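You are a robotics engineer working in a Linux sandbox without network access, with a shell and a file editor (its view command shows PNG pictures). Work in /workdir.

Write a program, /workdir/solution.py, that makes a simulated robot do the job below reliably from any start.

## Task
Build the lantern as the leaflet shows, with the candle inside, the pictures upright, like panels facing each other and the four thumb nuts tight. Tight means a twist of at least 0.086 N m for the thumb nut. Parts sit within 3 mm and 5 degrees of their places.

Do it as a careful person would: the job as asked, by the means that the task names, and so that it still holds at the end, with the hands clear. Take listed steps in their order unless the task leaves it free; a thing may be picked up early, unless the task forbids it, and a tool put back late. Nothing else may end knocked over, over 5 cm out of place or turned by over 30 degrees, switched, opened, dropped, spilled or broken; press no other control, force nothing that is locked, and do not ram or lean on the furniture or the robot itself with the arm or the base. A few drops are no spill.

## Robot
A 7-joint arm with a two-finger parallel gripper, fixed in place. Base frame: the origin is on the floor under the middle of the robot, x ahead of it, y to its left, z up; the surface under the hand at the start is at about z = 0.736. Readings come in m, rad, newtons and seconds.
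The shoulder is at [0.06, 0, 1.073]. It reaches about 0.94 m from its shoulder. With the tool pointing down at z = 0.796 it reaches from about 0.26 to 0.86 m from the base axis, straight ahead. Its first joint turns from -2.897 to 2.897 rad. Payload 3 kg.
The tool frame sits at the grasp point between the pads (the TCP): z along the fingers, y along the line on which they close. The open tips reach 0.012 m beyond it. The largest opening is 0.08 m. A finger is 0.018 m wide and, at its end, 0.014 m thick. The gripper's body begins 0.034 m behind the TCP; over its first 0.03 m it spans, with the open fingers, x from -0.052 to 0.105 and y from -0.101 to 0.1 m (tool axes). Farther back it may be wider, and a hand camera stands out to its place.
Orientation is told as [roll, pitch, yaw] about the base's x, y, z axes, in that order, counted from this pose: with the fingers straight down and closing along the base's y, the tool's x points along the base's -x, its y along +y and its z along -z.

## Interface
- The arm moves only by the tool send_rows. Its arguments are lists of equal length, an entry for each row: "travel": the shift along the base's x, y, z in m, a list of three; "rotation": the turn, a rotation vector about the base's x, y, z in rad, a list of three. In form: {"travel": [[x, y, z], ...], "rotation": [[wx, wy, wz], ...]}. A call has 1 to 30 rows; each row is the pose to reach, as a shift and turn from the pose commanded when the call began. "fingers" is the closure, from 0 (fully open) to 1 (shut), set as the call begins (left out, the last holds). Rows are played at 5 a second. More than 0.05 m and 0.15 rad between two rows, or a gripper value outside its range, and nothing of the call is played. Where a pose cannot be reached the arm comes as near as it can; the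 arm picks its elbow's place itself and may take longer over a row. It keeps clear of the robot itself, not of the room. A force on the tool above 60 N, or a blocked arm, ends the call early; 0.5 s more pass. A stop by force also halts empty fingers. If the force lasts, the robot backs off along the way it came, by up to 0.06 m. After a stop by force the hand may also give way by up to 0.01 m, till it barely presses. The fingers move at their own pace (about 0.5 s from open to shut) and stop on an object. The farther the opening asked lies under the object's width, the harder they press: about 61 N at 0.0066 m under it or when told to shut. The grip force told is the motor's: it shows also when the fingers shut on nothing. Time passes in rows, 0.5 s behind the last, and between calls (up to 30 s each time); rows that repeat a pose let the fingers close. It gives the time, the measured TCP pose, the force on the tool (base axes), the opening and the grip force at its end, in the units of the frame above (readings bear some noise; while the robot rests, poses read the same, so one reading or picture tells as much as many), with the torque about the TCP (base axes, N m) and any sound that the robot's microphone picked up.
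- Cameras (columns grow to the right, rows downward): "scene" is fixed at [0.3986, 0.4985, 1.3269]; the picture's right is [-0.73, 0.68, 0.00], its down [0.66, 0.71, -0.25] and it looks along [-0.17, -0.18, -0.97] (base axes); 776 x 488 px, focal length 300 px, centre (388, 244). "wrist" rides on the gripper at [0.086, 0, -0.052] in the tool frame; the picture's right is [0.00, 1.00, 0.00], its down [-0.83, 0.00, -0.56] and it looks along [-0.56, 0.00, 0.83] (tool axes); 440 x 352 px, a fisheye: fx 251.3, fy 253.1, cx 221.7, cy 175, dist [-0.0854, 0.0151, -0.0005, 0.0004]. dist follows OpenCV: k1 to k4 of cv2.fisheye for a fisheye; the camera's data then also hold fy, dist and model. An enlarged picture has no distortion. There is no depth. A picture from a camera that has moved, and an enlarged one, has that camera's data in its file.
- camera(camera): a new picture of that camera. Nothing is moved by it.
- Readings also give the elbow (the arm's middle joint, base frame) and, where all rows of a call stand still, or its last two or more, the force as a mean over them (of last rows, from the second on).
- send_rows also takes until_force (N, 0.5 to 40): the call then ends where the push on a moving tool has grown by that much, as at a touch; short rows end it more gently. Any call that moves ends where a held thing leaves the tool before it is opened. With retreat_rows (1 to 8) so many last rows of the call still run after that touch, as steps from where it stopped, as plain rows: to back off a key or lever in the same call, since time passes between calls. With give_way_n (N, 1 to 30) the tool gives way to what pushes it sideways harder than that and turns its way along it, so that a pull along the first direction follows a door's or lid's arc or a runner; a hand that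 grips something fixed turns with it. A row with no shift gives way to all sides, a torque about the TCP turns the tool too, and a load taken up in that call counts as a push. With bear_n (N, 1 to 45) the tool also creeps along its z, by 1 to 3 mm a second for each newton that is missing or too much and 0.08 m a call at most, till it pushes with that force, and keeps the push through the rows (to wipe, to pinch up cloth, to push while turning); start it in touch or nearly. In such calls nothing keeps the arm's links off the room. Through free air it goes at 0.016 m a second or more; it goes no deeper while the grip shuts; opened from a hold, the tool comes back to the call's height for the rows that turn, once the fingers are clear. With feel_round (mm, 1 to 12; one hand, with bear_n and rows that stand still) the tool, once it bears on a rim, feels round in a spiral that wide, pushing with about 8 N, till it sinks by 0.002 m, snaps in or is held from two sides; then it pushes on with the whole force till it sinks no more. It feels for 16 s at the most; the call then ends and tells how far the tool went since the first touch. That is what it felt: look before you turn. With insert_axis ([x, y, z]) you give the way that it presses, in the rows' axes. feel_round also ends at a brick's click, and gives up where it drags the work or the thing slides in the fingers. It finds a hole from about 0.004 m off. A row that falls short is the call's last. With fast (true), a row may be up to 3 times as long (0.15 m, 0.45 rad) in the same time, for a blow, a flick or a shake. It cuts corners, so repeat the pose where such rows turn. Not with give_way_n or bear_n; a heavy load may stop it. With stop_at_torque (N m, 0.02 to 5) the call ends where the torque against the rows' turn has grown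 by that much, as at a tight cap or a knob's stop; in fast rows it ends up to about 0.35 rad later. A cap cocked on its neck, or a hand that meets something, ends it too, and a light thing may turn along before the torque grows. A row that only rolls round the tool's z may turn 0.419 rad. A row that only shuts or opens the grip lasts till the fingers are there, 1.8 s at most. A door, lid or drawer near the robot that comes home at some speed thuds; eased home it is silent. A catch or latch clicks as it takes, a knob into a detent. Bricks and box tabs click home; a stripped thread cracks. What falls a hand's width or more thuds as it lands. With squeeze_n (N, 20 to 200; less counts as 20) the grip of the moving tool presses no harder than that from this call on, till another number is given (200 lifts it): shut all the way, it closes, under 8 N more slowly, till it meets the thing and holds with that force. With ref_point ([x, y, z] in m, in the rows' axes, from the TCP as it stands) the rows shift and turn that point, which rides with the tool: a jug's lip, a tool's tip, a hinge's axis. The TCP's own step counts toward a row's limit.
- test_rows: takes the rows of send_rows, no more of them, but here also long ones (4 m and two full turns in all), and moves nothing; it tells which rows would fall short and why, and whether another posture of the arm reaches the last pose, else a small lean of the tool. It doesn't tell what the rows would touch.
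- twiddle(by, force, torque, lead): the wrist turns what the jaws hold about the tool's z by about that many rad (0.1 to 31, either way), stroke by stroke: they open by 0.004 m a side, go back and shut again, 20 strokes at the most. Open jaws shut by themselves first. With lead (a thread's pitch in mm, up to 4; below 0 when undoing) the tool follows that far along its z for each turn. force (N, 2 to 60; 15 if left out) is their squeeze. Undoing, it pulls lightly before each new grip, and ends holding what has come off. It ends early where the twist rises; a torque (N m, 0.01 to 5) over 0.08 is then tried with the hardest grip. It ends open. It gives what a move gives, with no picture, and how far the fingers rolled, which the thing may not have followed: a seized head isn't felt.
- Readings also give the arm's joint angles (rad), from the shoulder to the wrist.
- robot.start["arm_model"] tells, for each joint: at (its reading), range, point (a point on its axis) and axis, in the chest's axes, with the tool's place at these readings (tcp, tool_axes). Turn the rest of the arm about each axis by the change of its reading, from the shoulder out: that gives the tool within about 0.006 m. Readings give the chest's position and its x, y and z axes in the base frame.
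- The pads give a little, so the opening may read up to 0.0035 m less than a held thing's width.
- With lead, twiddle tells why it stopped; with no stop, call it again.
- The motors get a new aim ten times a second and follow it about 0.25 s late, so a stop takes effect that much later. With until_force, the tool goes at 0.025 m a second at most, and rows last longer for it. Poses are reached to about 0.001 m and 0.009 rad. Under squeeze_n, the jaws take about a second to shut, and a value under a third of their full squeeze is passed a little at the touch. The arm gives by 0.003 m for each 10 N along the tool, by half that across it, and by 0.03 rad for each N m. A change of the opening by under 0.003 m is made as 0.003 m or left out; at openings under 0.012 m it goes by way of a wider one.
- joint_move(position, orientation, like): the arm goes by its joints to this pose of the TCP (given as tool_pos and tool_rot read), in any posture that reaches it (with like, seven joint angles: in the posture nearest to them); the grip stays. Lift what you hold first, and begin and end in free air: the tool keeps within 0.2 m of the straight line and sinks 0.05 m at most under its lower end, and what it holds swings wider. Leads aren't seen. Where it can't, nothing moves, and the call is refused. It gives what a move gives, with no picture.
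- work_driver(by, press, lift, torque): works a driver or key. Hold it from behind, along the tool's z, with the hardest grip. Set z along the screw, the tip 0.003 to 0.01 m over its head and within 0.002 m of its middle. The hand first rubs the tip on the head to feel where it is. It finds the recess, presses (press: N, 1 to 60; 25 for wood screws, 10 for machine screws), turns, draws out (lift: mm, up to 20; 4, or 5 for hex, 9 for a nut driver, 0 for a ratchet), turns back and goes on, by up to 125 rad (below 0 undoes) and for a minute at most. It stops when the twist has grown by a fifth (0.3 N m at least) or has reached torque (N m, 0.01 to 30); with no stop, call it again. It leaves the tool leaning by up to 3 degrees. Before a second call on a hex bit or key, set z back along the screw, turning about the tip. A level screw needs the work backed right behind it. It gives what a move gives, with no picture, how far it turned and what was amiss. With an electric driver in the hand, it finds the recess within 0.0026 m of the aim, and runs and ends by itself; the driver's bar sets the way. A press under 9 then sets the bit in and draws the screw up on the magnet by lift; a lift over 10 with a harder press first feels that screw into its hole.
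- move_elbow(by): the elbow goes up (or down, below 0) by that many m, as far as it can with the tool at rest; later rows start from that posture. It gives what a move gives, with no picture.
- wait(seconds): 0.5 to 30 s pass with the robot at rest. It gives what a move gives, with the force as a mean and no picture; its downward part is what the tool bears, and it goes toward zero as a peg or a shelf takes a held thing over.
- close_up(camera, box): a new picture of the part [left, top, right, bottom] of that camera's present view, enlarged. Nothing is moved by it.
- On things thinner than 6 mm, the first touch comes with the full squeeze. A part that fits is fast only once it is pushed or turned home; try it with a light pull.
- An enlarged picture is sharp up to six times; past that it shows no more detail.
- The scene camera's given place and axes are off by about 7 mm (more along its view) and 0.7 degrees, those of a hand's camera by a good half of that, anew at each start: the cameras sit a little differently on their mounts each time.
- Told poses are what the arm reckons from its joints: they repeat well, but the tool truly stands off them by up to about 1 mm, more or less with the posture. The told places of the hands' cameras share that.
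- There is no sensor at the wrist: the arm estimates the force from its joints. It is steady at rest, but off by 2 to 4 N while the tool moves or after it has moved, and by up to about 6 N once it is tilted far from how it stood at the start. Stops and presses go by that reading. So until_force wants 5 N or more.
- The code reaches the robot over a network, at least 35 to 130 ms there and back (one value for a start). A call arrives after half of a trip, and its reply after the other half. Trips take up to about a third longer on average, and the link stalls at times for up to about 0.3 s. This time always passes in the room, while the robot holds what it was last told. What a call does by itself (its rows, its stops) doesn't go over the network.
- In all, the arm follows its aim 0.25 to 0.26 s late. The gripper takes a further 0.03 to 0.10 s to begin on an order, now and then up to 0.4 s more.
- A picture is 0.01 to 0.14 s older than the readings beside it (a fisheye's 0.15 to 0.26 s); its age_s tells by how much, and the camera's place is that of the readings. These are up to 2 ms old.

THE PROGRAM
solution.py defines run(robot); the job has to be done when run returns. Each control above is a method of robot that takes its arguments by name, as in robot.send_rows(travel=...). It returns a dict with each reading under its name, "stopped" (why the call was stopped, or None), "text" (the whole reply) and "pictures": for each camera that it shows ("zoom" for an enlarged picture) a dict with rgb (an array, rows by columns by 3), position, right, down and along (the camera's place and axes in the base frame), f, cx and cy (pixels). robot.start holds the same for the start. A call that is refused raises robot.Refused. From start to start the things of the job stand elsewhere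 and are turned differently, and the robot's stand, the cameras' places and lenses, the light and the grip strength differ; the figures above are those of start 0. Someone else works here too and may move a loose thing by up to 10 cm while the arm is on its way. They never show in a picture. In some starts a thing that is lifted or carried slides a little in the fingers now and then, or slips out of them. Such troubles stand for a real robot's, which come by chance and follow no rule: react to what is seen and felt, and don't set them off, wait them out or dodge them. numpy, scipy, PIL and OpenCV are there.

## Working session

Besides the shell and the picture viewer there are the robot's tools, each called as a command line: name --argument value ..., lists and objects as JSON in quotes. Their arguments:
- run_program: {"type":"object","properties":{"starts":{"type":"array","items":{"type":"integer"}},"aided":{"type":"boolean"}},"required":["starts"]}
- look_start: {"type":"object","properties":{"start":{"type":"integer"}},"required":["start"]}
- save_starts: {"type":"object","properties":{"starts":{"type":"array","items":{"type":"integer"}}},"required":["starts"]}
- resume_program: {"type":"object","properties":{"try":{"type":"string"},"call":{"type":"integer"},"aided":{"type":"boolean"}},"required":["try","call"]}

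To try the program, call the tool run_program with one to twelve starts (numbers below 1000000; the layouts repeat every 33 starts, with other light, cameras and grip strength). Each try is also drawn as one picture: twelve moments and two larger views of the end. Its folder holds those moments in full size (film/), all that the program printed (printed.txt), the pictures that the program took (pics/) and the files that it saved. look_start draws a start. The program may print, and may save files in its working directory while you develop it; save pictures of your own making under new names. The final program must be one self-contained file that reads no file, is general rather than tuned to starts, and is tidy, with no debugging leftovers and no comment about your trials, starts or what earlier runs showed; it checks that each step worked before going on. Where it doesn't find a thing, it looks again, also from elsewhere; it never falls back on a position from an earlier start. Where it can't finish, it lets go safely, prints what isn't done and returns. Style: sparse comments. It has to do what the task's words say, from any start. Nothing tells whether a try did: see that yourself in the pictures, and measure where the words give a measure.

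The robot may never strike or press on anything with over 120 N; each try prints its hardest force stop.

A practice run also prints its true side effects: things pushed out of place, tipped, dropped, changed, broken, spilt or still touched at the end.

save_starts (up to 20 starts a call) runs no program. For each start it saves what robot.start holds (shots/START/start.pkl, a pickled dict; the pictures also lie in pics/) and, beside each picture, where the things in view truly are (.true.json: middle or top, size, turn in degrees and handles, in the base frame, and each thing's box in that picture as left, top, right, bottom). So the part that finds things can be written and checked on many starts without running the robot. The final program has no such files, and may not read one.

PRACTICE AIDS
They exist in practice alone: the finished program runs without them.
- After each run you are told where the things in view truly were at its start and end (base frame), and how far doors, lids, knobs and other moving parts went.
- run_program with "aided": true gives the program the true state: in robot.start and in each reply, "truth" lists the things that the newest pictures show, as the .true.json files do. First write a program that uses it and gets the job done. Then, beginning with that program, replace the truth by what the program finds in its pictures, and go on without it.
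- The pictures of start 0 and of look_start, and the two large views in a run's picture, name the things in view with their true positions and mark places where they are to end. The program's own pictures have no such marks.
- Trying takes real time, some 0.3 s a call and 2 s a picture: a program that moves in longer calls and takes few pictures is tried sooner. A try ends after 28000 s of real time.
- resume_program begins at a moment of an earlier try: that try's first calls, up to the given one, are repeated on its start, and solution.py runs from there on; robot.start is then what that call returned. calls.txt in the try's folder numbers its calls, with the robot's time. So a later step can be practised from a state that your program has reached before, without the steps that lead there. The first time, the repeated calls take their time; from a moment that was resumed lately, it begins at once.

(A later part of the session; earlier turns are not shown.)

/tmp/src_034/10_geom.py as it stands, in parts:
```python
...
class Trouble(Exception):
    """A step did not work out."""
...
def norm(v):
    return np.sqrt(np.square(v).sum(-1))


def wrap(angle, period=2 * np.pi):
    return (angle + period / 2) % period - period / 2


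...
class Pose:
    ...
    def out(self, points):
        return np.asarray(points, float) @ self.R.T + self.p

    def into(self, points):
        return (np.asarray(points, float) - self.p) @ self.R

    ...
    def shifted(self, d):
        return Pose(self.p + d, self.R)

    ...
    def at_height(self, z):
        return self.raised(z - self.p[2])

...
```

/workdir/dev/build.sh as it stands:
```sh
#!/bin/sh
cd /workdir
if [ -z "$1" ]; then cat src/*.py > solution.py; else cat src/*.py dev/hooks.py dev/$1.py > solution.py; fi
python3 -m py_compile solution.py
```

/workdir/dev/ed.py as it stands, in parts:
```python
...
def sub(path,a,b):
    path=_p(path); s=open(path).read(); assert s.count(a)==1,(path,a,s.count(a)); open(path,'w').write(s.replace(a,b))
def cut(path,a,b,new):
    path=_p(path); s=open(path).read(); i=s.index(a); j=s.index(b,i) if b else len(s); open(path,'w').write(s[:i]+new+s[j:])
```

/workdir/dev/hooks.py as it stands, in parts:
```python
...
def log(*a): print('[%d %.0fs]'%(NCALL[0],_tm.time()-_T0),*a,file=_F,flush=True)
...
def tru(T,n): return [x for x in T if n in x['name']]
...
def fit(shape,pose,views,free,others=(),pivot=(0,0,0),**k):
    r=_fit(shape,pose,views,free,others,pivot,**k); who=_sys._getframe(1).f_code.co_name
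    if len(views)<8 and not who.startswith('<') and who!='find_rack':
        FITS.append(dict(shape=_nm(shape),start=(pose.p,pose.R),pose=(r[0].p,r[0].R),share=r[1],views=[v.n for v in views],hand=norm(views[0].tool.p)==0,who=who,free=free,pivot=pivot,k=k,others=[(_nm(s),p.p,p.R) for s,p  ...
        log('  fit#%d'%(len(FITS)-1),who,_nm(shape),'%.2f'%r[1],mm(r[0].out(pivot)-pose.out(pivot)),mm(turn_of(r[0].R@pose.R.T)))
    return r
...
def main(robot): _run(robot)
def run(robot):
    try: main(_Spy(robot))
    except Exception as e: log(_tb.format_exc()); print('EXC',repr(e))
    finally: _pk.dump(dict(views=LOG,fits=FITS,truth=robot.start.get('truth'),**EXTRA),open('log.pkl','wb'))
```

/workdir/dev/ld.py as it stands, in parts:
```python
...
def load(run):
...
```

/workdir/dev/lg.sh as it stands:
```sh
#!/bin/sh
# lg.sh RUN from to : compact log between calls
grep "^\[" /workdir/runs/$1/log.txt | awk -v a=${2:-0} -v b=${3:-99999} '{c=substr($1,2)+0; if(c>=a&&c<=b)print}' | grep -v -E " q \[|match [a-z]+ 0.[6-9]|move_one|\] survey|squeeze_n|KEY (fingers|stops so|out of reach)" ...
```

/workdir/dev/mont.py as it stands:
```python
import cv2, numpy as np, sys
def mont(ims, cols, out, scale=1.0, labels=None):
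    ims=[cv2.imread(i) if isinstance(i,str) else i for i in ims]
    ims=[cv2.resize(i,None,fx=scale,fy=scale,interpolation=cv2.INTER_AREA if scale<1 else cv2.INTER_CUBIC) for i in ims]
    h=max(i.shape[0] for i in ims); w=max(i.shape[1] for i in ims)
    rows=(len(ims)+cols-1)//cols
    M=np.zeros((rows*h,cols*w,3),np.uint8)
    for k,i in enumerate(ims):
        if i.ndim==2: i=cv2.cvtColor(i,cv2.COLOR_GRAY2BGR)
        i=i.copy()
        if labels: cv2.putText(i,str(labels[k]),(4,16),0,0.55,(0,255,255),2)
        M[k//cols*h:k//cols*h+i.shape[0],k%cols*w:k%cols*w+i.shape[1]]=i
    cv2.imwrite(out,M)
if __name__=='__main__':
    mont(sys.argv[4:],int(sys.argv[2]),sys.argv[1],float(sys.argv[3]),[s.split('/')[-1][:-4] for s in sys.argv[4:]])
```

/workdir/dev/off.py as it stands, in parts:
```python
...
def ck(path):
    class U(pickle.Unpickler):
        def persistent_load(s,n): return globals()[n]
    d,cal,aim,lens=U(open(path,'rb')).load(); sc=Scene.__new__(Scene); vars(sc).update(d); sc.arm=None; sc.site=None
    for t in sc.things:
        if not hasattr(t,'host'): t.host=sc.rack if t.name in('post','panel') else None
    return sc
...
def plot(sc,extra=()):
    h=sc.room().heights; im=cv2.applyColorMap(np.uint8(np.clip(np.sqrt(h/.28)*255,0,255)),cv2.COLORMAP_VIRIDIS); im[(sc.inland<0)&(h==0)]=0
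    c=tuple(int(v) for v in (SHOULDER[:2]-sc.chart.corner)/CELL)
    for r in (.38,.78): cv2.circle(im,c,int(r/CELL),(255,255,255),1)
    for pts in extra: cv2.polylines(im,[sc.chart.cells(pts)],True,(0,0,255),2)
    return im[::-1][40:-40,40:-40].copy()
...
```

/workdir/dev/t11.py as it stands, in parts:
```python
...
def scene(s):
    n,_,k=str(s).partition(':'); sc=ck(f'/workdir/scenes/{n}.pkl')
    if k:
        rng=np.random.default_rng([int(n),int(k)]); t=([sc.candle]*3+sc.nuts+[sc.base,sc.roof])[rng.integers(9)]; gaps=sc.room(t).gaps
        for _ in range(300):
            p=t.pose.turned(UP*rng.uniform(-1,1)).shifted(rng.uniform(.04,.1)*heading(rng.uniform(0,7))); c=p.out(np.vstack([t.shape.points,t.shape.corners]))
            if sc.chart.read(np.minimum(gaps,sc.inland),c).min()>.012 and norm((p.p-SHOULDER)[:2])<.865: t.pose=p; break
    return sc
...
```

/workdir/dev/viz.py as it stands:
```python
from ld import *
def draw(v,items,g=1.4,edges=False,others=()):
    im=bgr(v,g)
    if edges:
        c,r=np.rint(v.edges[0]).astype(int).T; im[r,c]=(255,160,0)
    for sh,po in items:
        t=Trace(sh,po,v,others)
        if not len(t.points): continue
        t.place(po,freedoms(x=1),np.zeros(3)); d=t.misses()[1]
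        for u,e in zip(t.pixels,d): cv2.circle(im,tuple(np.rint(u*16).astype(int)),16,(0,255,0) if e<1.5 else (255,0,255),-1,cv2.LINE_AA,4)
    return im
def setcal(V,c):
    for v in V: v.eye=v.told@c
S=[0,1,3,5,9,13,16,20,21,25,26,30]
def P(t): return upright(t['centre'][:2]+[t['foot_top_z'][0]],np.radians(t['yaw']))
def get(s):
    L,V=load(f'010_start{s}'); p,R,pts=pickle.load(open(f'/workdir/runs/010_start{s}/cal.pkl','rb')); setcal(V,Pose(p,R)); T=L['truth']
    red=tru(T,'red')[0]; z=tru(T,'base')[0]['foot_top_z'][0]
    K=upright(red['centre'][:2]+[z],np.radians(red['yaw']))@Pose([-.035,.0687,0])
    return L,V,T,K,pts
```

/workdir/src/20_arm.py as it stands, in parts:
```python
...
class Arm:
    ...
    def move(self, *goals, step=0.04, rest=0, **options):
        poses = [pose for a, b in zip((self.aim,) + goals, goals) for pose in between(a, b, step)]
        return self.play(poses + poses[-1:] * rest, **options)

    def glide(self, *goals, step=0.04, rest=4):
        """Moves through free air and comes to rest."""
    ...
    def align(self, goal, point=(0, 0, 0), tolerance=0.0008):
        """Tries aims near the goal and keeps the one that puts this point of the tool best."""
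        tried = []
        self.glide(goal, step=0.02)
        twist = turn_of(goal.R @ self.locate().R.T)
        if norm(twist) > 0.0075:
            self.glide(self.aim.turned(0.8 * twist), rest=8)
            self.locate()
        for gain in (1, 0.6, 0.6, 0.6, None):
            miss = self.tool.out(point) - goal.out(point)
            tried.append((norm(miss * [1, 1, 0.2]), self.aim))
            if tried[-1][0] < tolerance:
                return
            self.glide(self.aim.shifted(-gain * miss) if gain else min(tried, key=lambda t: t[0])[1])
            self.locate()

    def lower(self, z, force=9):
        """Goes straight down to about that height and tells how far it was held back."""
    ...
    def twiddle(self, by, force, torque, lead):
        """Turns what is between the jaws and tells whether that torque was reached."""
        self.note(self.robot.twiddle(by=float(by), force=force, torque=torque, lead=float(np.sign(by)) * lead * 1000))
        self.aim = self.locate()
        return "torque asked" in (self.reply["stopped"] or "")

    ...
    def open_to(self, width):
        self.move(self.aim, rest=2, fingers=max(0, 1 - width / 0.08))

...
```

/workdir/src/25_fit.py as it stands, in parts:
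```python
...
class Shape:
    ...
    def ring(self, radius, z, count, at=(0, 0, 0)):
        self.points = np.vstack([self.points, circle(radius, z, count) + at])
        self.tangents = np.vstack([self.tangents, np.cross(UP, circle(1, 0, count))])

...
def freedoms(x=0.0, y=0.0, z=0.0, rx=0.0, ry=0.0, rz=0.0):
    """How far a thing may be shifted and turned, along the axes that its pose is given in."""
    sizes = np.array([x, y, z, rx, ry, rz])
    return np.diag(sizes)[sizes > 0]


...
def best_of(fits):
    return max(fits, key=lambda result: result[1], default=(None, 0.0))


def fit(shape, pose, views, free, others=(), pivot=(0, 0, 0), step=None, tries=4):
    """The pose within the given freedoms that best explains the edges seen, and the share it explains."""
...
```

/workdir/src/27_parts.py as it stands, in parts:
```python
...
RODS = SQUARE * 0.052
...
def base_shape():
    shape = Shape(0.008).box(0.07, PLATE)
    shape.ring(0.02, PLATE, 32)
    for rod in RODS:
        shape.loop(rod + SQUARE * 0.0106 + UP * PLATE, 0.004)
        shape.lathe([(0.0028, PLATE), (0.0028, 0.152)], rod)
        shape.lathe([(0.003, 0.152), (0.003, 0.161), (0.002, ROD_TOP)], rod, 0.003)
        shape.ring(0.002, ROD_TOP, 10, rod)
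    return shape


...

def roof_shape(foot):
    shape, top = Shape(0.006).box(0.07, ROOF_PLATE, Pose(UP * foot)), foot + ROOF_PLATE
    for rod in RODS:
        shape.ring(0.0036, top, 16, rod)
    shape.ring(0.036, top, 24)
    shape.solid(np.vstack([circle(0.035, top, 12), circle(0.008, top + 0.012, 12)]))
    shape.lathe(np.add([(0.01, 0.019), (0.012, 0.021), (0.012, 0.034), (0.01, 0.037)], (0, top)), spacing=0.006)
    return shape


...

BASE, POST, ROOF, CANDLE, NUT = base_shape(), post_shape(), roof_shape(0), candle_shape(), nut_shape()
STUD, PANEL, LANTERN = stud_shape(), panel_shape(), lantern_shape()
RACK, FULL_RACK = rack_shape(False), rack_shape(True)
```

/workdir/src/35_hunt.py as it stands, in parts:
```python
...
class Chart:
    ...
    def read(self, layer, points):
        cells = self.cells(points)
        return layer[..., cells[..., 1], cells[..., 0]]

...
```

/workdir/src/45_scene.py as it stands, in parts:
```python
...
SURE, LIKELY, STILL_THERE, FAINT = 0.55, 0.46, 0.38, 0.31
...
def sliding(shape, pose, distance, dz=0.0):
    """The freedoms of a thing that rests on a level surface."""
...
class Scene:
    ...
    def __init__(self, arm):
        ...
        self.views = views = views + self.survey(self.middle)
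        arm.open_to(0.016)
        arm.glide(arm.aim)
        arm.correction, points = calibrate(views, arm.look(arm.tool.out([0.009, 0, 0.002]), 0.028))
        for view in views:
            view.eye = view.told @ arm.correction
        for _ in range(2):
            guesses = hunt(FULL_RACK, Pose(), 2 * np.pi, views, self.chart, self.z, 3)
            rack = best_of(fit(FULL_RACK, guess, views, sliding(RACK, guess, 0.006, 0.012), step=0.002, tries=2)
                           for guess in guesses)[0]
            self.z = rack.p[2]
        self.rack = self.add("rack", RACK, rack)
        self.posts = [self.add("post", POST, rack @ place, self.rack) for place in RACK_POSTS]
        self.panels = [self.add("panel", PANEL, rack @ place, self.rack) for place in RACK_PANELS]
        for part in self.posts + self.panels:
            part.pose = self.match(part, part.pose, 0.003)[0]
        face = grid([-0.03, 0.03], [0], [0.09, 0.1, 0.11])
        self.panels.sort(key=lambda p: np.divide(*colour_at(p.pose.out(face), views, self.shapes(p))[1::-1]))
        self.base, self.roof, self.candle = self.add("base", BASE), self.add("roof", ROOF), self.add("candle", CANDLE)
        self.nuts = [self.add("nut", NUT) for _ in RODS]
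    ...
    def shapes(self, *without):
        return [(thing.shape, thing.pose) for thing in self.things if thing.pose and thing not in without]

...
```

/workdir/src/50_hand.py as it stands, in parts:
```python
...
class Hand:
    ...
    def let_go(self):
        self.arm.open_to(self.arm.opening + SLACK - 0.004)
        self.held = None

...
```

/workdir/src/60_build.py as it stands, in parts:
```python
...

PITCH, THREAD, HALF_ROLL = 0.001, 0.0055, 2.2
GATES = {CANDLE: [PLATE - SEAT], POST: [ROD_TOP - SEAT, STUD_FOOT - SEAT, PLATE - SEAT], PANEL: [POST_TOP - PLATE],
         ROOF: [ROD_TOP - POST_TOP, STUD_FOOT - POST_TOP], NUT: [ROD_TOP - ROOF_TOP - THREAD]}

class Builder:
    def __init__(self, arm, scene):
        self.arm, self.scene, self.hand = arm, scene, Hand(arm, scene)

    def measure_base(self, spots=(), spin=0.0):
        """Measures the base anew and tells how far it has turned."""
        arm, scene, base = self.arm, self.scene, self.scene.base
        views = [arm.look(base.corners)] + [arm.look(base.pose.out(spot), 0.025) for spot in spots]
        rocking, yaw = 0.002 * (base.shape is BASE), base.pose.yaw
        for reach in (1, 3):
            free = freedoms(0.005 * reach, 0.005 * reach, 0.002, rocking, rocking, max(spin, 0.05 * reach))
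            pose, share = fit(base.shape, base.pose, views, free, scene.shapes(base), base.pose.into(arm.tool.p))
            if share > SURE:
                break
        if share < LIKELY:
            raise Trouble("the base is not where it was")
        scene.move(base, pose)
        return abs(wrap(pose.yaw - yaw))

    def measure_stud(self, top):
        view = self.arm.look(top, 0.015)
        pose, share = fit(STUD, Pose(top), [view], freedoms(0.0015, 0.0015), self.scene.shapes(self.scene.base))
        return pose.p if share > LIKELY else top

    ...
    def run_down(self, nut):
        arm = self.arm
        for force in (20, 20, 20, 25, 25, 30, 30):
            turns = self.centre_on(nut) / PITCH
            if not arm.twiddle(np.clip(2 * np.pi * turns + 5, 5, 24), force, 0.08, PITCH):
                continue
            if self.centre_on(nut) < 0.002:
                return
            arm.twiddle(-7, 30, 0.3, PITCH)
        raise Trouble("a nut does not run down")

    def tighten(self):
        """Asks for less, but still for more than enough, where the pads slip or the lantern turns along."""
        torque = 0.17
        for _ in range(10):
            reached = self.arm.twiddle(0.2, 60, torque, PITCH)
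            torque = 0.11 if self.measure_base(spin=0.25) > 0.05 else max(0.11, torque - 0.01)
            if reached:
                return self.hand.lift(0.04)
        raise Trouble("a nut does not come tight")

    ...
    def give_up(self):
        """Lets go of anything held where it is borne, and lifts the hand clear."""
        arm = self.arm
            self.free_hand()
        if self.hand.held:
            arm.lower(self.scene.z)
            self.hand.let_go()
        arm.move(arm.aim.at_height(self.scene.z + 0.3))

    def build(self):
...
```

```bash
cd /workdir && cat dev/sf.py dev/ld.py dev/off.py dev/ed.py
```

```text
"""sf.py RUN ids... [RUN ids...]: draws logged fits (vN = plain view N, sN = start pose of fit N, eN with edges) into v/a.png"""
from viz import *
ims=[];lab=[]
for a in sys.argv[1:]:
    if 'start' in a: L,V=load(a); continue
    if a[0]=='v': ims.append(bgr(V[int(a[1:])],1.4)); lab.append(a+' c%d'%V[int(a[1:])].meta['call']); continue
    f=L['fits'][int(a.strip('se'))]
    for n in f['views']:
        v=V[n].in_hand() if f['hand'] else V[n]
        ims.append(draw(v,[(globals()[f['shape']] if f['shape'] else pads_shape(.016),Pose(*f['start' if 's' in a else 'pose']))],float(os.environ.get('G',1.4)),'e' in a,others=[(globals()[s],Pose(p,R)) for s,p,R in f['others']])); lab.append('#%s v%d %.2f'%(a,n,f['share']))
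mont(ims,min(int(os.environ.get('C',4)),len(ims)),'/workdir/v/a.png',float(os.environ.get('Z',1 if len(ims)<=4 else .9)),lab)
import sys,glob,pickle,time,os
sys.path.insert(0,'/workdir/dev')
from mont import mont
for _f in sorted(glob.glob('/workdir/src/*.py')): exec(compile(open(_f).read(),_f,'exec'))
np.set_printoptions(suppress=True,linewidth=160,precision=4)
def load(run):
    L=pickle.load(open((run if run.startswith('/') else f'/workdir/runs/{run}')+'/log.pkl','rb'))
    class Lazy:
        def __init__(s): s.c={}
        def __len__(s): return len(L['views'])
        def __getitem__(s,i):
            if isinstance(i,slice): return [s[j] for j in range(len(s))[i]]
            i=range(len(s))[i]
            if i not in s.c:
                p=dict(L['views'][i])
                if 'jpg' in p: p['rgb']=cv2.imdecode(p['jpg'],1)
                v=View(p,Pose(*L['cal']) if 'cal' in L else Pose()); v.tag=p['tag']; v.opening=p['opening']; v.meta=p; s.c[i]=v
            return s.c[i]
    return L,Lazy()
def tru(T,n): return [x for x in T if n in x['name']]
def bgr(v,g=1.0): return cv2.convertScaleAbs(v.rgb[...,::-1].copy(),alpha=g)
def mm(v): return np.round(np.array(v)*1e3,1).tolist()
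from viz import *
SHAPES={k:v for k,v in list(globals().items()) if isinstance(v,Shape)}
def _nm(s): return next((k for k,v in SHAPES.items() if v is s),None)
def ck(path):
    class U(pickle.Unpickler):
        def persistent_load(s,n): return globals()[n]
    d,cal,aim,lens=U(open(path,'rb')).load(); sc=Scene.__new__(Scene); vars(sc).update(d); sc.arm=None; sc.site=None
    for t in sc.things:
        if not hasattr(t,'host'): t.host=sc.rack if t.name in('post','panel') else None
    return sc
def dump(sc,path):
    d=dict(vars(sc)); d.pop('arm'); d.pop('views',0)
    class P(pickle.Pickler):
        def persistent_id(s,o): return _nm(o) if isinstance(o,Shape) else o.__name__ if any(o is c for c in (Thing,Pose,Chart)) else None
    with open(path,'wb') as f: P(f).dump((d,None,None,None))
def plot(sc,extra=()):
    h=sc.room().heights; im=cv2.applyColorMap(np.uint8(np.clip(np.sqrt(h/.28)*255,0,255)),cv2.COLORMAP_VIRIDIS); im[(sc.inland<0)&(h==0)]=0
    c=tuple(int(v) for v in (SHOULDER[:2]-sc.chart.corner)/CELL)
    for r in (.38,.78): cv2.circle(im,c,int(r/CELL),(255,255,255),1)
    for pts in extra: cv2.polylines(im,[sc.chart.cells(pts)],True,(0,0,255),2)
    return im[::-1][40:-40,40:-40].copy()
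if __name__=='__main__':
    for s in S:
        L,V,T,K,pts=get(s); setcal(V,Pose())
        class A:
            tool=Pose()
            def shut(s,n):pass
            def look(s,*a): return V[-1]
        Scene.find_rack=lambda s:(K,V[3:5]); Scene.survey=lambda s:V[5:-1]
        sc=Scene(A()); dump(sc,f'/workdir/scenes/{s}.pkl'); print(s,len(sc.nuts))
def _p(path): 
    import glob
    return path if '/' in path else glob.glob('/workdir/src/%s*'%path)[0]
def sub(path,a,b):
    path=_p(path); s=open(path).read(); assert s.count(a)==1,(path,a,s.count(a)); open(path,'w').write(s.replace(a,b))
def cut(path,a,b,new):
    path=_p(path); s=open(path).read(); i=s.index(a); j=s.index(b,i) if b else len(s); open(path,'w').write(s[:i]+new+s[j:])
```

```bash
cd /workdir
PYTHONPATH=dev python3 - <<'E'
from ed import *
sub('27','''def roof_shape(foot):''','''def roof_shape(foot, holes=()):''')
sub('27','''    for rod in RODS:
        shape.ring(0.0036, top, 16, rod)''','''    for hole in holes:
        shape.ring(0.0036, top, 16, hole)''')
sub('27','roof_shape(0),','roof_shape(0, RODS),')
E
cat > dev/t30.py <<'E'
from viz import *
for run in sys.argv[1:]:
    L,V=load(run); T=dict(L['truths']); out=[]
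    for i,f in enumerate(L['fits']):
        if f['who']=='measure_base' and f['shape']=='LANTERN' and f['free'][0,0]<.006:
            vs=[V[n] for n in f['views']]; ro=tru(T[vs[0].meta['call']],'roof')
            if not ro: continue
            oth=[(globals()[s],Pose(p,R)) for s,p,R in f['others']]; pose=Pose(*f['start']); spin=f['free'][-1,-1]
            for reach in (1,3):
                pose,share=fit(LANTERN,pose,vs,freedoms(.005*reach,.005*reach,.002,rz=max(spin,.05*reach)),oth,f['pivot'])
                if share>SURE: break
            e=lambda p:'%.1f'%(1e3*norm(p.p[:2]-ro[0]['centre'][:2]))
            if min(share,f['share'])<.58 or float(e(pose))>2.5: out.append('#%d %.2f>%.2f %s>%s'%(i,f['share'],share,e(Pose(*f['pose'])),e(pose)))
            V.c.clear()
    print(run,' | '.join(out))
E
cd dev && timeout 550 python3 t30.py $(cd ../runs; ls -d 035_start10* | grep -v 1012)
```

```text
035_start1000 #171 0.55>0.64 1.1>1.2 | #175 0.56>0.66 0.8>0.8
035_start1003 
035_start1006 #178 0.54>0.65 0.5>0.5 | #180 0.56>0.66 0.5>0.5 | #182 0.57>0.67 0.9>0.8 | #183 0.45>0.54 4.5>0.6 | #185 0.54>0.56 0.7>0.7 | #187 0.58>0.57 0.8>0.9 | #193 0.55>0.66 0.6>0.6 | #194 0.56>0.62 0.9>0.9 | #195 0.58>0.58 0.5>0.6
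035_start1009 
035_start1015 #142 0.55>0.64 2.4>2.2 | #167 0.57>0.58 1.1>0.9 | #173 0.57>0.70 2.3>1.8
035_start1018 
035_start1021 #230 0.58>0.70 0.4>0.5
035_start1024 #148 0.49>0.56 0.7>0.7 | #167 0.42>0.44 3.0>3.1 | #171 0.50>0.56 1.4>1.5 | #178 0.48>0.53 1.3>1.4 | #181 0.58>0.58 1.2>1.2
035_start1027 #162 0.54>0.63 1.5>1.4 | #189 0.54>0.58 1.4>1.4
035_start1030 #103 0.45>0.75 0.7>0.5 | #120 0.52>0.56 0.1>0.1 | #122 0.51>0.57 0.1>0.4 | #153 0.33>0.71 0.4>0.8 | #156 0.43>0.82 0.6>0.1 | #159 0.42>0.73 1.0>0.2
```

```bash
cd /workdir/dev && timeout 200 python3 sf.py 035_start1024 167 e167 178 035_start1006 183 | tail -5; grep -n -A3 -B3 "fit#167" ../runs/035_start1024/log.txt | cut -c1-160
```

```text
463-[743 2053s]     GAP -0.2
464-[744 2078s]     twiddle {'by': 0.2, 'force': 60, 'torque': 0.17, 'lead': 1.0} stop: the twist at the wrist rose to the torque asked for F [-1.0, -2.1, 0.3] 
465-[744 2078s]     KEY fingers rolled 0.017
466:[746 2079s]   fit#167 measure_base LANTERN 0.42 [-1.4, 0.2, 1.6] [0.0, -0.0, -1.2]
467-[746 2079s]   fit#168 measure_base LANTERN 0.42 [-0.0, -0.4, -0.0] [0.0, 0.0, -5.7]
468-[746 2079s] TROUBLE screw_on the base is not where it was
469-[746 2079s] recover
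```

View /workdir/v/a.png

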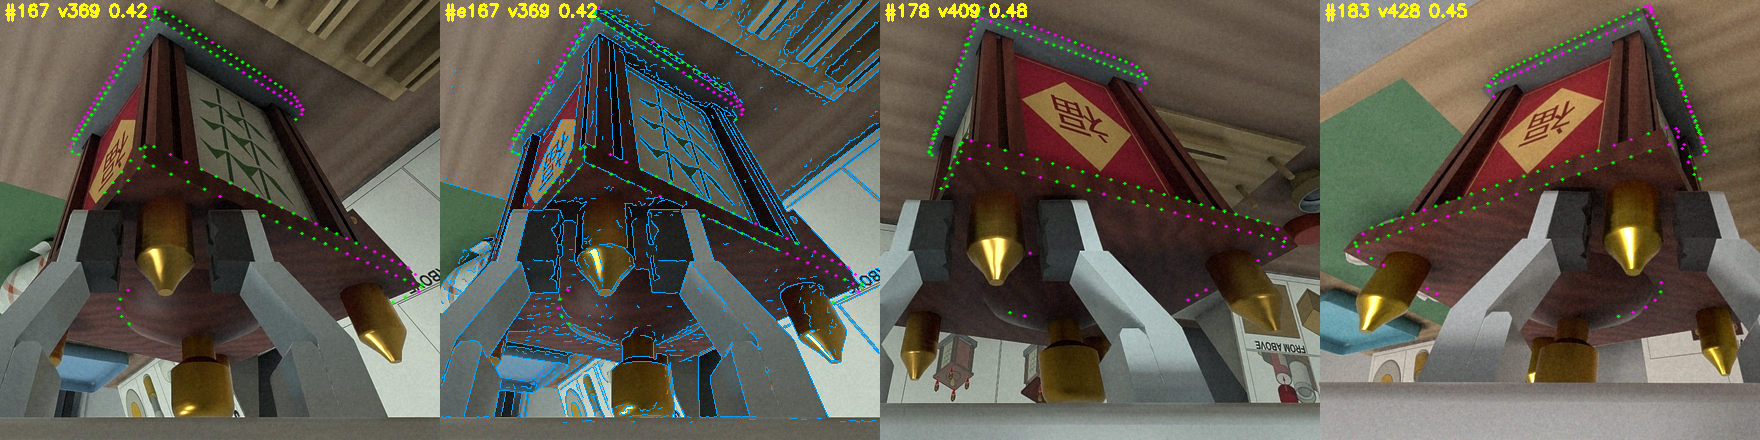

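```bash
cd /workdir && PYTHONPATH=dev python3 - <<'E'
from ed import *
sub('60','''        self.arm, self.scene, self.hand = arm, scene, Hand(arm, scene)
''','''        self.arm, self.scene, self.hand = arm, scene, Hand(arm, scene)
        self.torque = FIRM_TORQUE
''')
sub('60','''PITCH, THREAD, HALF_ROLL = 0.001, 0.0055, 2.2
''','''PITCH, THREAD, HALF_ROLL = 0.001, 0.0055, 2.2
SEAT_TORQUE, LEAST_TORQUE, FIRM_TORQUE = 0.08, 0.11, 0.17
''')
sub('60','force, 0.08, PITCH','force, SEAT_TORQUE, PITCH')
cut('60','        rocking, yaw = 0.002','    def measure_stud','''        rocking, pose, yaw = 0.002 * (base.shape is BASE), base.pose, base.pose.yaw
        for reach in (1, 3):
            free = freedoms(0.005 * reach, 0.005 * reach, 0.002, rocking, rocking, max(spin, 0.05 * reach))
            guess = pose if spin else base.pose
            pose, share = fit(base.shape, guess, views, free, scene.shapes(base), guess.into(arm.tool.p))
            if share > SURE:
                break
        if share < (STILL_THERE if spin else LIKELY):
            raise Trouble(f"the {base.name} is not where it was")
        scene.move(base, pose)
        return abs(wrap(pose.yaw - yaw))

''')
cut('60','        torque = 0.17\n','            if reached:','''        for _ in range(10):
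            reached = self.arm.twiddle(0.2, 60, self.torque, PITCH)
            spun = self.measure_base(spin=0.25) > 0.08
            self.torque = max(LEAST_TORQUE, self.torque - 0.03 * spun - 0.01 * (not reached))
''')
E
cat dev/drops.py; for r in 029 030 031 032 035; do timeout 200 python3 dev/drops.py $r | cut -c1-220; done
```

```text
import pickle,sys,glob,re,numpy as np
for r in sys.argv[1:]:
  for d in sorted(glob.glob(f'runs/{r}_start*')):
    L=pickle.load(open(d+'/log.pkl','rb')); T=dict(L.get('truths',[]))
    for c,t in L.get('texts',[]):
        if 'left the tool' in t or 'shut on nothing' in t or 'thud' in t:
            pos=re.search(r'tool_pos: (.*)',t).group(1)
            a=T.get(c-1,[]); b=T[min([k for k in T if k>=c+20] or [max(T)])]
            p=np.array(eval(pos))
            def key(x): return (x['name'],tuple(np.round(x['centre'],2)))
            moved=[x for x in b if not any(x['name']==y['name'] and np.abs(np.subtract(x['centre'],y['centre'])).max()<.0025 for y in a)]
            prev=[tt for cc,tt in L['texts'] if cc<c][-1]; pp=np.array(eval(re.search(r'tool_pos: (.*)',prev).group(1)))
            held=min(a,key=lambda x:np.linalg.norm((np.array(x['centre'])-pp)*[1,1,.2]))
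            print(d[5:],c,held['name'],held['centre'],'tool moved',np.round(p-pp,3).tolist(),'thud' in t,'->',[(x['centre'],x.get('size')) for x in moved if x['name']==held['name']])
029_start15 1030 thumb nut [0.685, 0.21, 0.941] tool moved [-0.085, 0.027, 0.021] False -> [([0.658, 0.197, 0.914], [0.018, 0.018, 0.024]), ([0.673, 0.343, 0.914], [0.018, 0.018, 0.024]), ([0.592, 0.277, 0.914], [0.018, 
029_start15 1201 thumb nut [0.657, 0.197, 0.941] tool moved [-0.109, 0.042, 0.02] False -> [([0.609, 0.186, 0.914], [0.018, 0.018, 0.024]), ([0.648, 0.328, 0.914], [0.018, 0.018, 0.024]), ([0.557, 0.276, 0.914], [0.018, 
030_start18 440 thumb nut [0.398, 0.509, 0.902] tool moved [0.011, 0.025, 0.024] False -> [([0.402, 0.517, 0.901], [0.018, 0.018, 0.024])]
030_start19 373 lantern roof [0.254, 0.398, 0.763] tool moved [-0.0, 0.001, 0.134] False -> []
030_start19 725 thumb nut [0.405, 0.405, 0.912] tool moved [0.0, 0.0, 0.003] True -> [([0.336, 0.41, 0.753], [0.018, 0.018, 0.024])]
030_start22 302 cream lantern panel [0.223, 0.703, 0.813] tool moved [-0.0, -0.0, 0.1] False -> []
030_start22 374 cream lantern panel [0.178, 0.624, 0.813] tool moved [0.0, -0.001, 0.1] False -> []
030_start22 452 lantern roof [0.07, 0.497, 0.767] tool moved [0.076, 0.009, 0.177] True -> [([0.095, 0.497, 0.767], [0.14, 0.14, 0.045])]
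030_start22 753 thumb nut [0.145, 0.425, 0.783] tool moved [-0.0, 0.001, 0.091] False -> [([0.148, 0.414, 0.753], [0.018, 0.018, 0.024])]
030_start23 160 grooved post [0.504, 0.493, 0.804] tool moved [0.0, -0.0, 0.097] False -> []
030_start23 653 thumb nut [0.638, 0.035, 0.772] tool moved [-0.001, 0.012, 0.151] True -> [([0.689, 0.037, 0.743], [0.018, 0.018, 0.024])]
030_start27 128 grooved post [0.399, 0.499, 0.809] tool moved [0.0, -0.001, 0.087] False -> []
030_start27 749 thumb nut [0.553, 0.172, 0.778] tool moved [0.003, -0.009, 0.065] True -> [([0.555, 0.164, 0.748], [0.018, 0.018, 0.024])]
035_start1009 101 thumb nut [0.593, 0.43, 0.779] tool moved [0.006, -0.017, 0.005] False -> [([0.596, 0.432, 0.75], [0.018, 0.018, 0.024])]
035_start1009 574 thumb nut [0.649, 0.274, 0.779] tool moved [-0.11, 0.086, 0.183] True -> [([0.622, 0.291, 0.01], [0.018, 0.018, 0.024])]
035_start1009 576 grooved post [0.507, 0.381, 0.823] tool moved [0.0, -0.0, -0.0] True -> []Traceback (most recent call last):
  File "/workdir/dev/drops.py", line 12, in <module>
    prev=[tt for cc,tt in L['texts'] if cc<c][-1]; pp=np.array(eval(re.search(r'tool_pos: (.*)',prev).group(1)))
         ~~~~~~~~~~~~~~~~~~~~~~~~~~~~~~~~~~~~^^^^
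IndexError: list index out of range
```

```bash
cd /workdir && dev/lg.sh 035_start1009 555 580; cd dev; ls ../runs/035_start1009/ck*| sort -V | tail -3; cat > t31.py <<'E'
from off import *
import re
p=sorted(glob.glob('../runs/035_start1009/ck*'),key=lambda p:int(re.search(r'ck(\d+)',p).group(1)))
p=[q for q in p if int(re.search(r'ck(\d+)',q).group(1))<574][-1]
sc=ck(p); im=plot(sc,[np.array([[.649,.274,0],[.539,.36,0]])]); cv2.imwrite('../v/a.png',cv2.resize(im,None,fx=1.3,fy=1.3))
print(sc.chart.read(sc.inland,np.array([[.649,.274,0],[.539,.36,0],[.622,.291,0]])), sc.base.pose.p)
E
timeout 100 python3 t31.py
```

```text
[556] fit#121 centre_on NUT 0.78 [-0.6 -1.2 -3.2] [0 0 0]
[558] ALIGNED tool-axes [0 -0.4 -0.1] [1.3 0.6 0.1]
[558] GAP 0.3
[559] twiddle {'by': 0.2 'force': 60 'torque': 0.17 'lead': 1.0} stop:  rose to the torque asked for F [0.6 -0.3 1.6] w 0.0281 
[561] fit#122 measure_base LANTERN 0.79 [-0.2 0.1 -0.1] [0 0 -1.0]
[562] screw_on
[562] plan nut tilt 0.19/1.38 clear 0.022/0.004
[562] take nut
[565] fit#123 take NUT 0.65 [0.8 -0.5 0] [0 0 -6.5]
[569] LOWER short -0.4 at -0.1 [-0.6 0.2 2.5]
[573] fit#124 sense_grip NUT 0.71 [-1.2 0 0.9] [0 0 0]
[573] fit#126 sense_grip NUT 0.84 [0 0 -0] [0 0 -0]
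[573] GRIP nut mid [-0.9 0.1 6.9] true-est [0.5 0.3 0.2]
[573] set_down
[574] send_rows {} stop: stopped in row 20: the held thing left the tool; the commanded pose is now the measured one F [-0.1 -0.2 3.0] w 0 
[574] KEY heard thud
[574] TROUBLE set_down the arm was stopped on its way
[574] recover
[576] KEY heard thud thud thud
[577] look_again
../runs/035_start1009/ck413.pkl
../runs/035_start1009/ck491.pkl
../runs/035_start1009/ck562.pkl
[0.0725 0.1301 0.0834] [0.4685 0.4439 0.7409]
```

View /workdir/v/a.png

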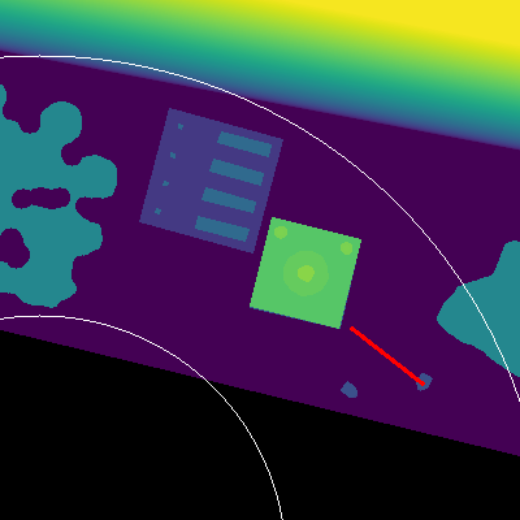

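```bash
cd /workdir && cat src/30_calib.py src/35_hunt.py; grep -h "ALIGNED" runs/035_*/log.txt | sed 's/.*tool-axes//' | python3 -c "
import sys,numpy as np
a=np.array([eval(l.split(']')[0]+']') for l in sys.stdin]); print(len(a),np.percentile(np.abs(a),[50,90,99,100],axis=0))"; grep -h "match p" runs/035_*/log.txt | awk '{print $5}' | sort -n | head -20 | paste -sd' '
```

```text
# ---------------------------------------------------------------- camera calibration

def feature_pairs(views):
    """Matched features of all pairs of views, as view numbers and rays in the camera's axes."""
    sift = cv2.SIFT_create(700, contrastThreshold=0.015, enable_precise_upscale=True)
    found, index, rays = [], [], []
    for view in views:
        keys, codes = sift.detectAndCompute(cv2.cvtColor(view.rgb, cv2.COLOR_RGB2GRAY), None)
        found.append((view.rays(np.reshape([k.pt for k in keys], (-1, 2))) @ view.eye.R, codes))
    for i, j in itertools.combinations(range(len(views)), 2):
        if norm(views[i].eye.p - views[j].eye.p) > 0.05 and min(len(found[i][0]), len(found[j][0])) > 5:
            for best, second in cv2.BFMatcher().knnMatch(found[i][1], found[j][1], k=2):
                if best.distance < 0.75 * second.distance:
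                    index.append((i, j))
                    rays.append((found[i][0][best.queryIdx], found[j][0][best.trainIdx]))
    return np.array(index, int).reshape(-1, 2), np.reshape(rays, (-1, 2, 3))


def sight_pads(view, correction):
    """The middle of the finger pads in the tool's frame, and the weighted ray on which the camera sees it."""
    pads, view = pads_shape(view.opening), view.in_hand()
    view.eye, view.opening, middle = MOUNT @ correction, 0.08, pads.points.mean(0)
    seen, share = fit(pads, Pose(), [view], freedoms(0.003, 0.002, 0.004), step=0.0005, tries=8)
    return middle, unit(view.eye.into(seen.out(middle))) * (share > 0.6) / 5e-5


def calibrate(views, pads_view):
    """The camera's offset from its told mount, and the points that the views have in common."""
    index, rays = feature_pairs(views)
    places, axes = np.array([v.told.p for v in views])[index], np.array([v.told.R for v in views])[index]

    def meet(x):
        start, way = places + axes @ x[:3], np.einsum("nkij,nkj->nki", axes, rays @ turn(x[3:]).T)
        normal, apart = np.cross(way[:, 0], way[:, 1]), start[:, 1] - start[:, 0]
        depth = np.sum(np.cross(apart, way[:, 1]) * normal, 1) / (norm(normal) ** 2 + 1e-9)
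        return np.sum(apart * unit(normal), 1), depth, start[:, 0] + depth[:, None] * way[:, 0]

    def errors(x):
        pads_miss = np.cross(turn(x[3:]) @ pads_ray, MOUNT.into(pads) - x[:3])
        return np.r_[np.arcsinh(meet(x)[0][good] / gate * 4), pads_miss]

    x, pads, pads_ray = np.zeros(6), np.zeros(3), np.zeros(3)
    for gate in (0.025, 0.008, 0.003, 0.0015, 0.0012):
        miss, depth, _ = meet(x)
        good = (np.abs(miss) < gate) & (depth > 0.12) & (depth < 0.8)
        if good.sum() < 60:
            raise Trouble("the hand camera could not be calibrated")
        if gate < 0.0015:
            pads, pads_ray = sight_pads(pads_view, Pose(x[:3], turn(x[3:])))
        x = least_squares(errors, x, x_scale=0.001).x
    return Pose(x[:3], turn(x[3:])), meet(x)[2][good]


# ---------------------------------------------------------------- finding things anywhere on the table

CELL, DIRECTIONS = 0.002, 12


def disc(radius):
    size = 2 * round(radius / CELL) + 1
    return cv2.getStructuringElement(cv2.MORPH_ELLIPSE, (size, size))


class Chart:
    """A square grid over a part of the table."""

    def __init__(self, middle, half):
        self.corner, self.size = middle[:2] - half, round(2 * half / CELL)

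    def cells(self, points):
        return np.clip(np.rint((points[..., :2] - self.corner) / CELL), 0, self.size - 1).astype(np.int32)

    def read(self, layer, points):
        cells = self.cells(points)
        return layer[..., cells[..., 1], cells[..., 0]]

    def points(self, z):
        steps = np.arange(self.size) * CELL
        return grid(self.corner[1] + steps, self.corner[0] + steps, [z])[:, [1, 0, 2]]

    def layer(self, values):
        return np.reshape(values, (self.size, self.size) + np.shape(values)[1:])

    def blank(self):
        return np.zeros((self.size, self.size), np.float32)

    def patch(self, corners):
        return cv2.fillConvexPoly(self.blank(), cv2.convexHull(self.cells(corners)), 1)

    def edge_evidence(self, views, z):
        """For each direction and cell, the share of the views that show a level edge at that height."""
        total, cover = np.zeros((DIRECTIONS, self.size, self.size), np.float32), self.blank()
        for view in views:
            pixels, angle = view.edges
            points = view.on_level(pixels, z)
            along = bearing((view.on_level(pixels + np.c_[-np.sin(angle), np.cos(angle)], z) - points).T)
            for k in range(DIRECTIONS):
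                cells = self.cells(points[np.abs(wrap(along - k * np.pi / DIRECTIONS, np.pi)) < 0.27])
                marks = self.blank()
                marks[cells[:, 1], cells[:, 0]] = 1
                total[k] += np.minimum(1, 2.5 * cv2.GaussianBlur(marks, (0, 0), 0.9))
            cover += self.patch(view.on_level(grid([0, len(view.rgb)], [0, len(view.rgb)]), z))
        total /= np.maximum(cover, 0.7 * cover.max() + 1e-3)
        return [layer - cv2.blur(layer, (7, 7)) for layer in total]


def hunt(shape, resting, period, views, chart, z, count):
    """Likely poses of a thing that rests like that and looks the same after a turn by period."""
    eye = resting.into(resting.p + UP * 10)
    points, tangents = shape.outline(eye)
    seen = ~shape.hides(points, eye, -0.00005) & (np.abs(tangents @ resting.R[2]) < 0.6)
    chosen = np.flatnonzero(seen)[::1 + seen.sum() // 200]
    points, tangents = resting.out(points[chosen]), tangents[chosen] @ resting.R.T
    levels = np.rint(points[:, 2] / 0.004)
    evidence = {level: chart.edge_evidence(views, z + points[levels == level, 2].mean())
                for level in set(levels) if np.mean(levels == level) > 0.1}
    pad = int(norm(points[:, :2]).max() / CELL) + 2
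    inner = chart.size - 2 * pad
    best, best_yaw = chart.blank(), chart.blank()
    for yaw in np.arange(0, period, 1.8 / pad):
        R, score = turn(UP * yaw), np.zeros((inner, inner), np.float32)
        directions = np.rint(bearing(R @ tangents.T) * DIRECTIONS / np.pi).astype(int) % DIRECTIONS
        for (x, y, _), direction, level in zip(np.rint(points @ R.T / CELL).astype(int) + pad, directions, levels):
            if level in evidence:
                score += evidence[level][direction][y:y + inner, x:x + inner]
        score = np.pad(score, pad)
        best_yaw[score > best] = yaw
        best = np.maximum(best, score)
    peaks = np.flatnonzero((best == cv2.dilate(best, disc(0.012))) & (best > 0))
    places = chart.points(z)
    peaks = peaks[np.argsort(-best.flat[peaks])[:count]]
    return [upright(places[i], best_yaw.flat[i]) @ resting for i in peaks]


330 [[0.2 0.2 0.2]
 [0.5 0.4 0.6]
 [0.6 0.6 0.8]
 [0.8 0.7 1. ]]
0.00 0.00 0.00 0.00 0.00 0.00 0.00 0.00 0.00 0.00 0.17 0.17 0.25 0.31 0.36 0.37 0.41 0.42 0.42 0.45
```

```bash
cd /workdir && grep "match p" runs/03[0-5]_*/log.txt | awk '$5<0.5' | cut -c6-90 | head -50; grep -h "match rack" runs/03[0-5]_*/log.txt | awk '{print $5}' | sort -n | head -20 | paste -sd' '
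```

```text
033_start1/log.txt:[176 438s]     match post 0.16 [4.2, -1.2, -0.0]
033_start13/log.txt:[268 598s]     match post 0.16 [3.6, 2.9, 0.0]
033_start16/log.txt:[166 454s]     match post 0.14 [6.1, 5.7, 0.0]
033_start20/log.txt:[358 811s]     match post 0.13 [-4.1, -5.4, -0.0]
033_start23/log.txt:[165 400s]     match post 0.22 [2.3, -6.5, 0.0]
033_start25/log.txt:[184 455s]     match post 0.17 [4.3, 3.3, 0.0]
033_start31/log.txt:[266 574s]     match post 0.18 [4.1, 5.0, 0.0]
035_start1012/log.txt:[259 356s]     match post 0.00 [0.0, 0.0, 0.0]
035_start1012/log.txt:[259 359s]     match post 0.00 [0.0, 0.0, 0.0]
035_start1012/log.txt:[259 361s]     match post 0.00 [0.0, 0.0, 0.0]
035_start1012/log.txt:[259 367s]     match post 0.00 [0.0, 0.0, 0.0]
035_start1012/log.txt:[259 375s]     match panel 0.49 [-0.4, 0.7, 0.0]
035_start1012/log.txt:[259 375s]     match panel 0.00 [0.0, 0.0, 0.0]
035_start1012/log.txt:[362 476s]     match post 0.46 [-0.2, -0.6, 0.0]
035_start1012/log.txt:[362 479s]     match post 0.00 [0.0, 0.0, 0.0]
035_start1012/log.txt:[362 481s]     match post 0.00 [0.0, 0.0, 0.0]
035_start1012/log.txt:[362 486s]     match panel 0.00 [0.0, 0.0, 0.0]
035_start1012/log.txt:[458 582s]     match panel 0.42 [1.7, -0.5, 0.0]
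035_start1012/log.txt:[616 751s]     match post 0.25 [-3.3, -5.0, 0.0]
035_start1012/log.txt:[616 755s]     match post 0.37 [-1.6, 0.9, 0.0]
035_start1012/log.txt:[616 758s]     match post 0.47 [-4.5, 0.4, 0.0]
035_start1012/log.txt:[616 758s]     match post 0.31 [-0.0, -5.1, 0.0]
035_start1012/log.txt:[616 765s]     match panel 0.36 [-1.1, -0.7, 0.0]
035_start1012/log.txt:[723 868s]     match post 0.00 [0.0, 0.0, 0.0]
035_start1012/log.txt:[723 871s]     match post 0.00 [0.0, 0.0, 0.0]
035_start1012/log.txt:[755 901s]     match post 0.42 [4.1, -1.9, 0.0]
035_start1012/log.txt:[829 967s]     match panel 0.41 [-4.4, 3.4, 0.0]
035_start1012/log.txt:[897 1012s]     match post 0.17 [-0.1, -5.5, 0.0]
035_start1012/log.txt:[897 1016s]     match post 0.17 [-3.2, -3.4, 0.0]
035_start1012/log.txt:[1086 1153s]     match panel 0.45 [-1.9, -2.3, 0.0]
0.61 0.65 0.68 0.68 0.68 0.68 0.68 0.69 0.69 0.69 0.69 0.69 0.70 0.70 0.70 0.70 0.71 0.72 0.72 0.72
```

```bash
cd /workdir && PYTHONPATH=dev python3 - <<'E'
from ed import *
sub('20','''            self.glide(self.aim.shifted(-gain * miss) if gain else min(tried, key=lambda t: t[0])[1])
''','''            if norm(miss) > 0.015:
                raise Trouble("the arm falls short of its aim")
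            self.glide(self.aim.shifted(-gain * miss) if gain else min(tried, key=lambda t: t[0])[1])
''')
cut('45','''            rack = best_of(fit(FULL_RACK, guess, views, sliding''','''        self.rack = self.add''','''            fits = [fit(FULL_RACK, at, views, sliding(RACK, at, 0.006, 0.012), step=0.002, tries=2) for at in guesses]
            rack, share = best_of(fits)
            if share < FAINT:
                raise Trouble("the rack is not where it was")
            self.z = rack.p[2]
''')
cut('60','def run(robot):',None,'''def run(robot):
    arm = Arm(robot)
    for _ in range(3):
        try:
            arm.open_to(0.08)
            scene = Scene(arm)
        except Exception as trouble:
            reason = trouble
        else:
            return Builder(arm, scene).build()
    print(f"Not done: the whole lantern ({reason}).")
''')
sub('60','''        if self.hand.held:
            arm.lower(self.scene.z)
            self.hand.let_go()
        arm.move(arm.aim.at_height(self.scene.z + 0.3))''','''        with contextlib.suppress(arm.robot.Refused):
            if self.hand.held:
                arm.lower(self.scene.z)
                self.hand.let_go()
            arm.move(arm.aim.at_height(self.scene.z + 0.3))''')
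sub('dev/hooks.py',"    if len(views)<8 and not","    if shape is FULL_RACK and len(views)>7: log('  rackshare %.2f'%r[1])\n    if len(views)<8 and not")
E
dev/build.sh e0; python3 -c "
print([(s,s%33) for s in range(1000,1031,3)])"
```

```text
[(1000, 10), (1003, 13), (1006, 16), (1009, 19), (1012, 22), (1015, 25), (1018, 28), (1021, 31), (1024, 1), (1027, 4), (1030, 7)]
```

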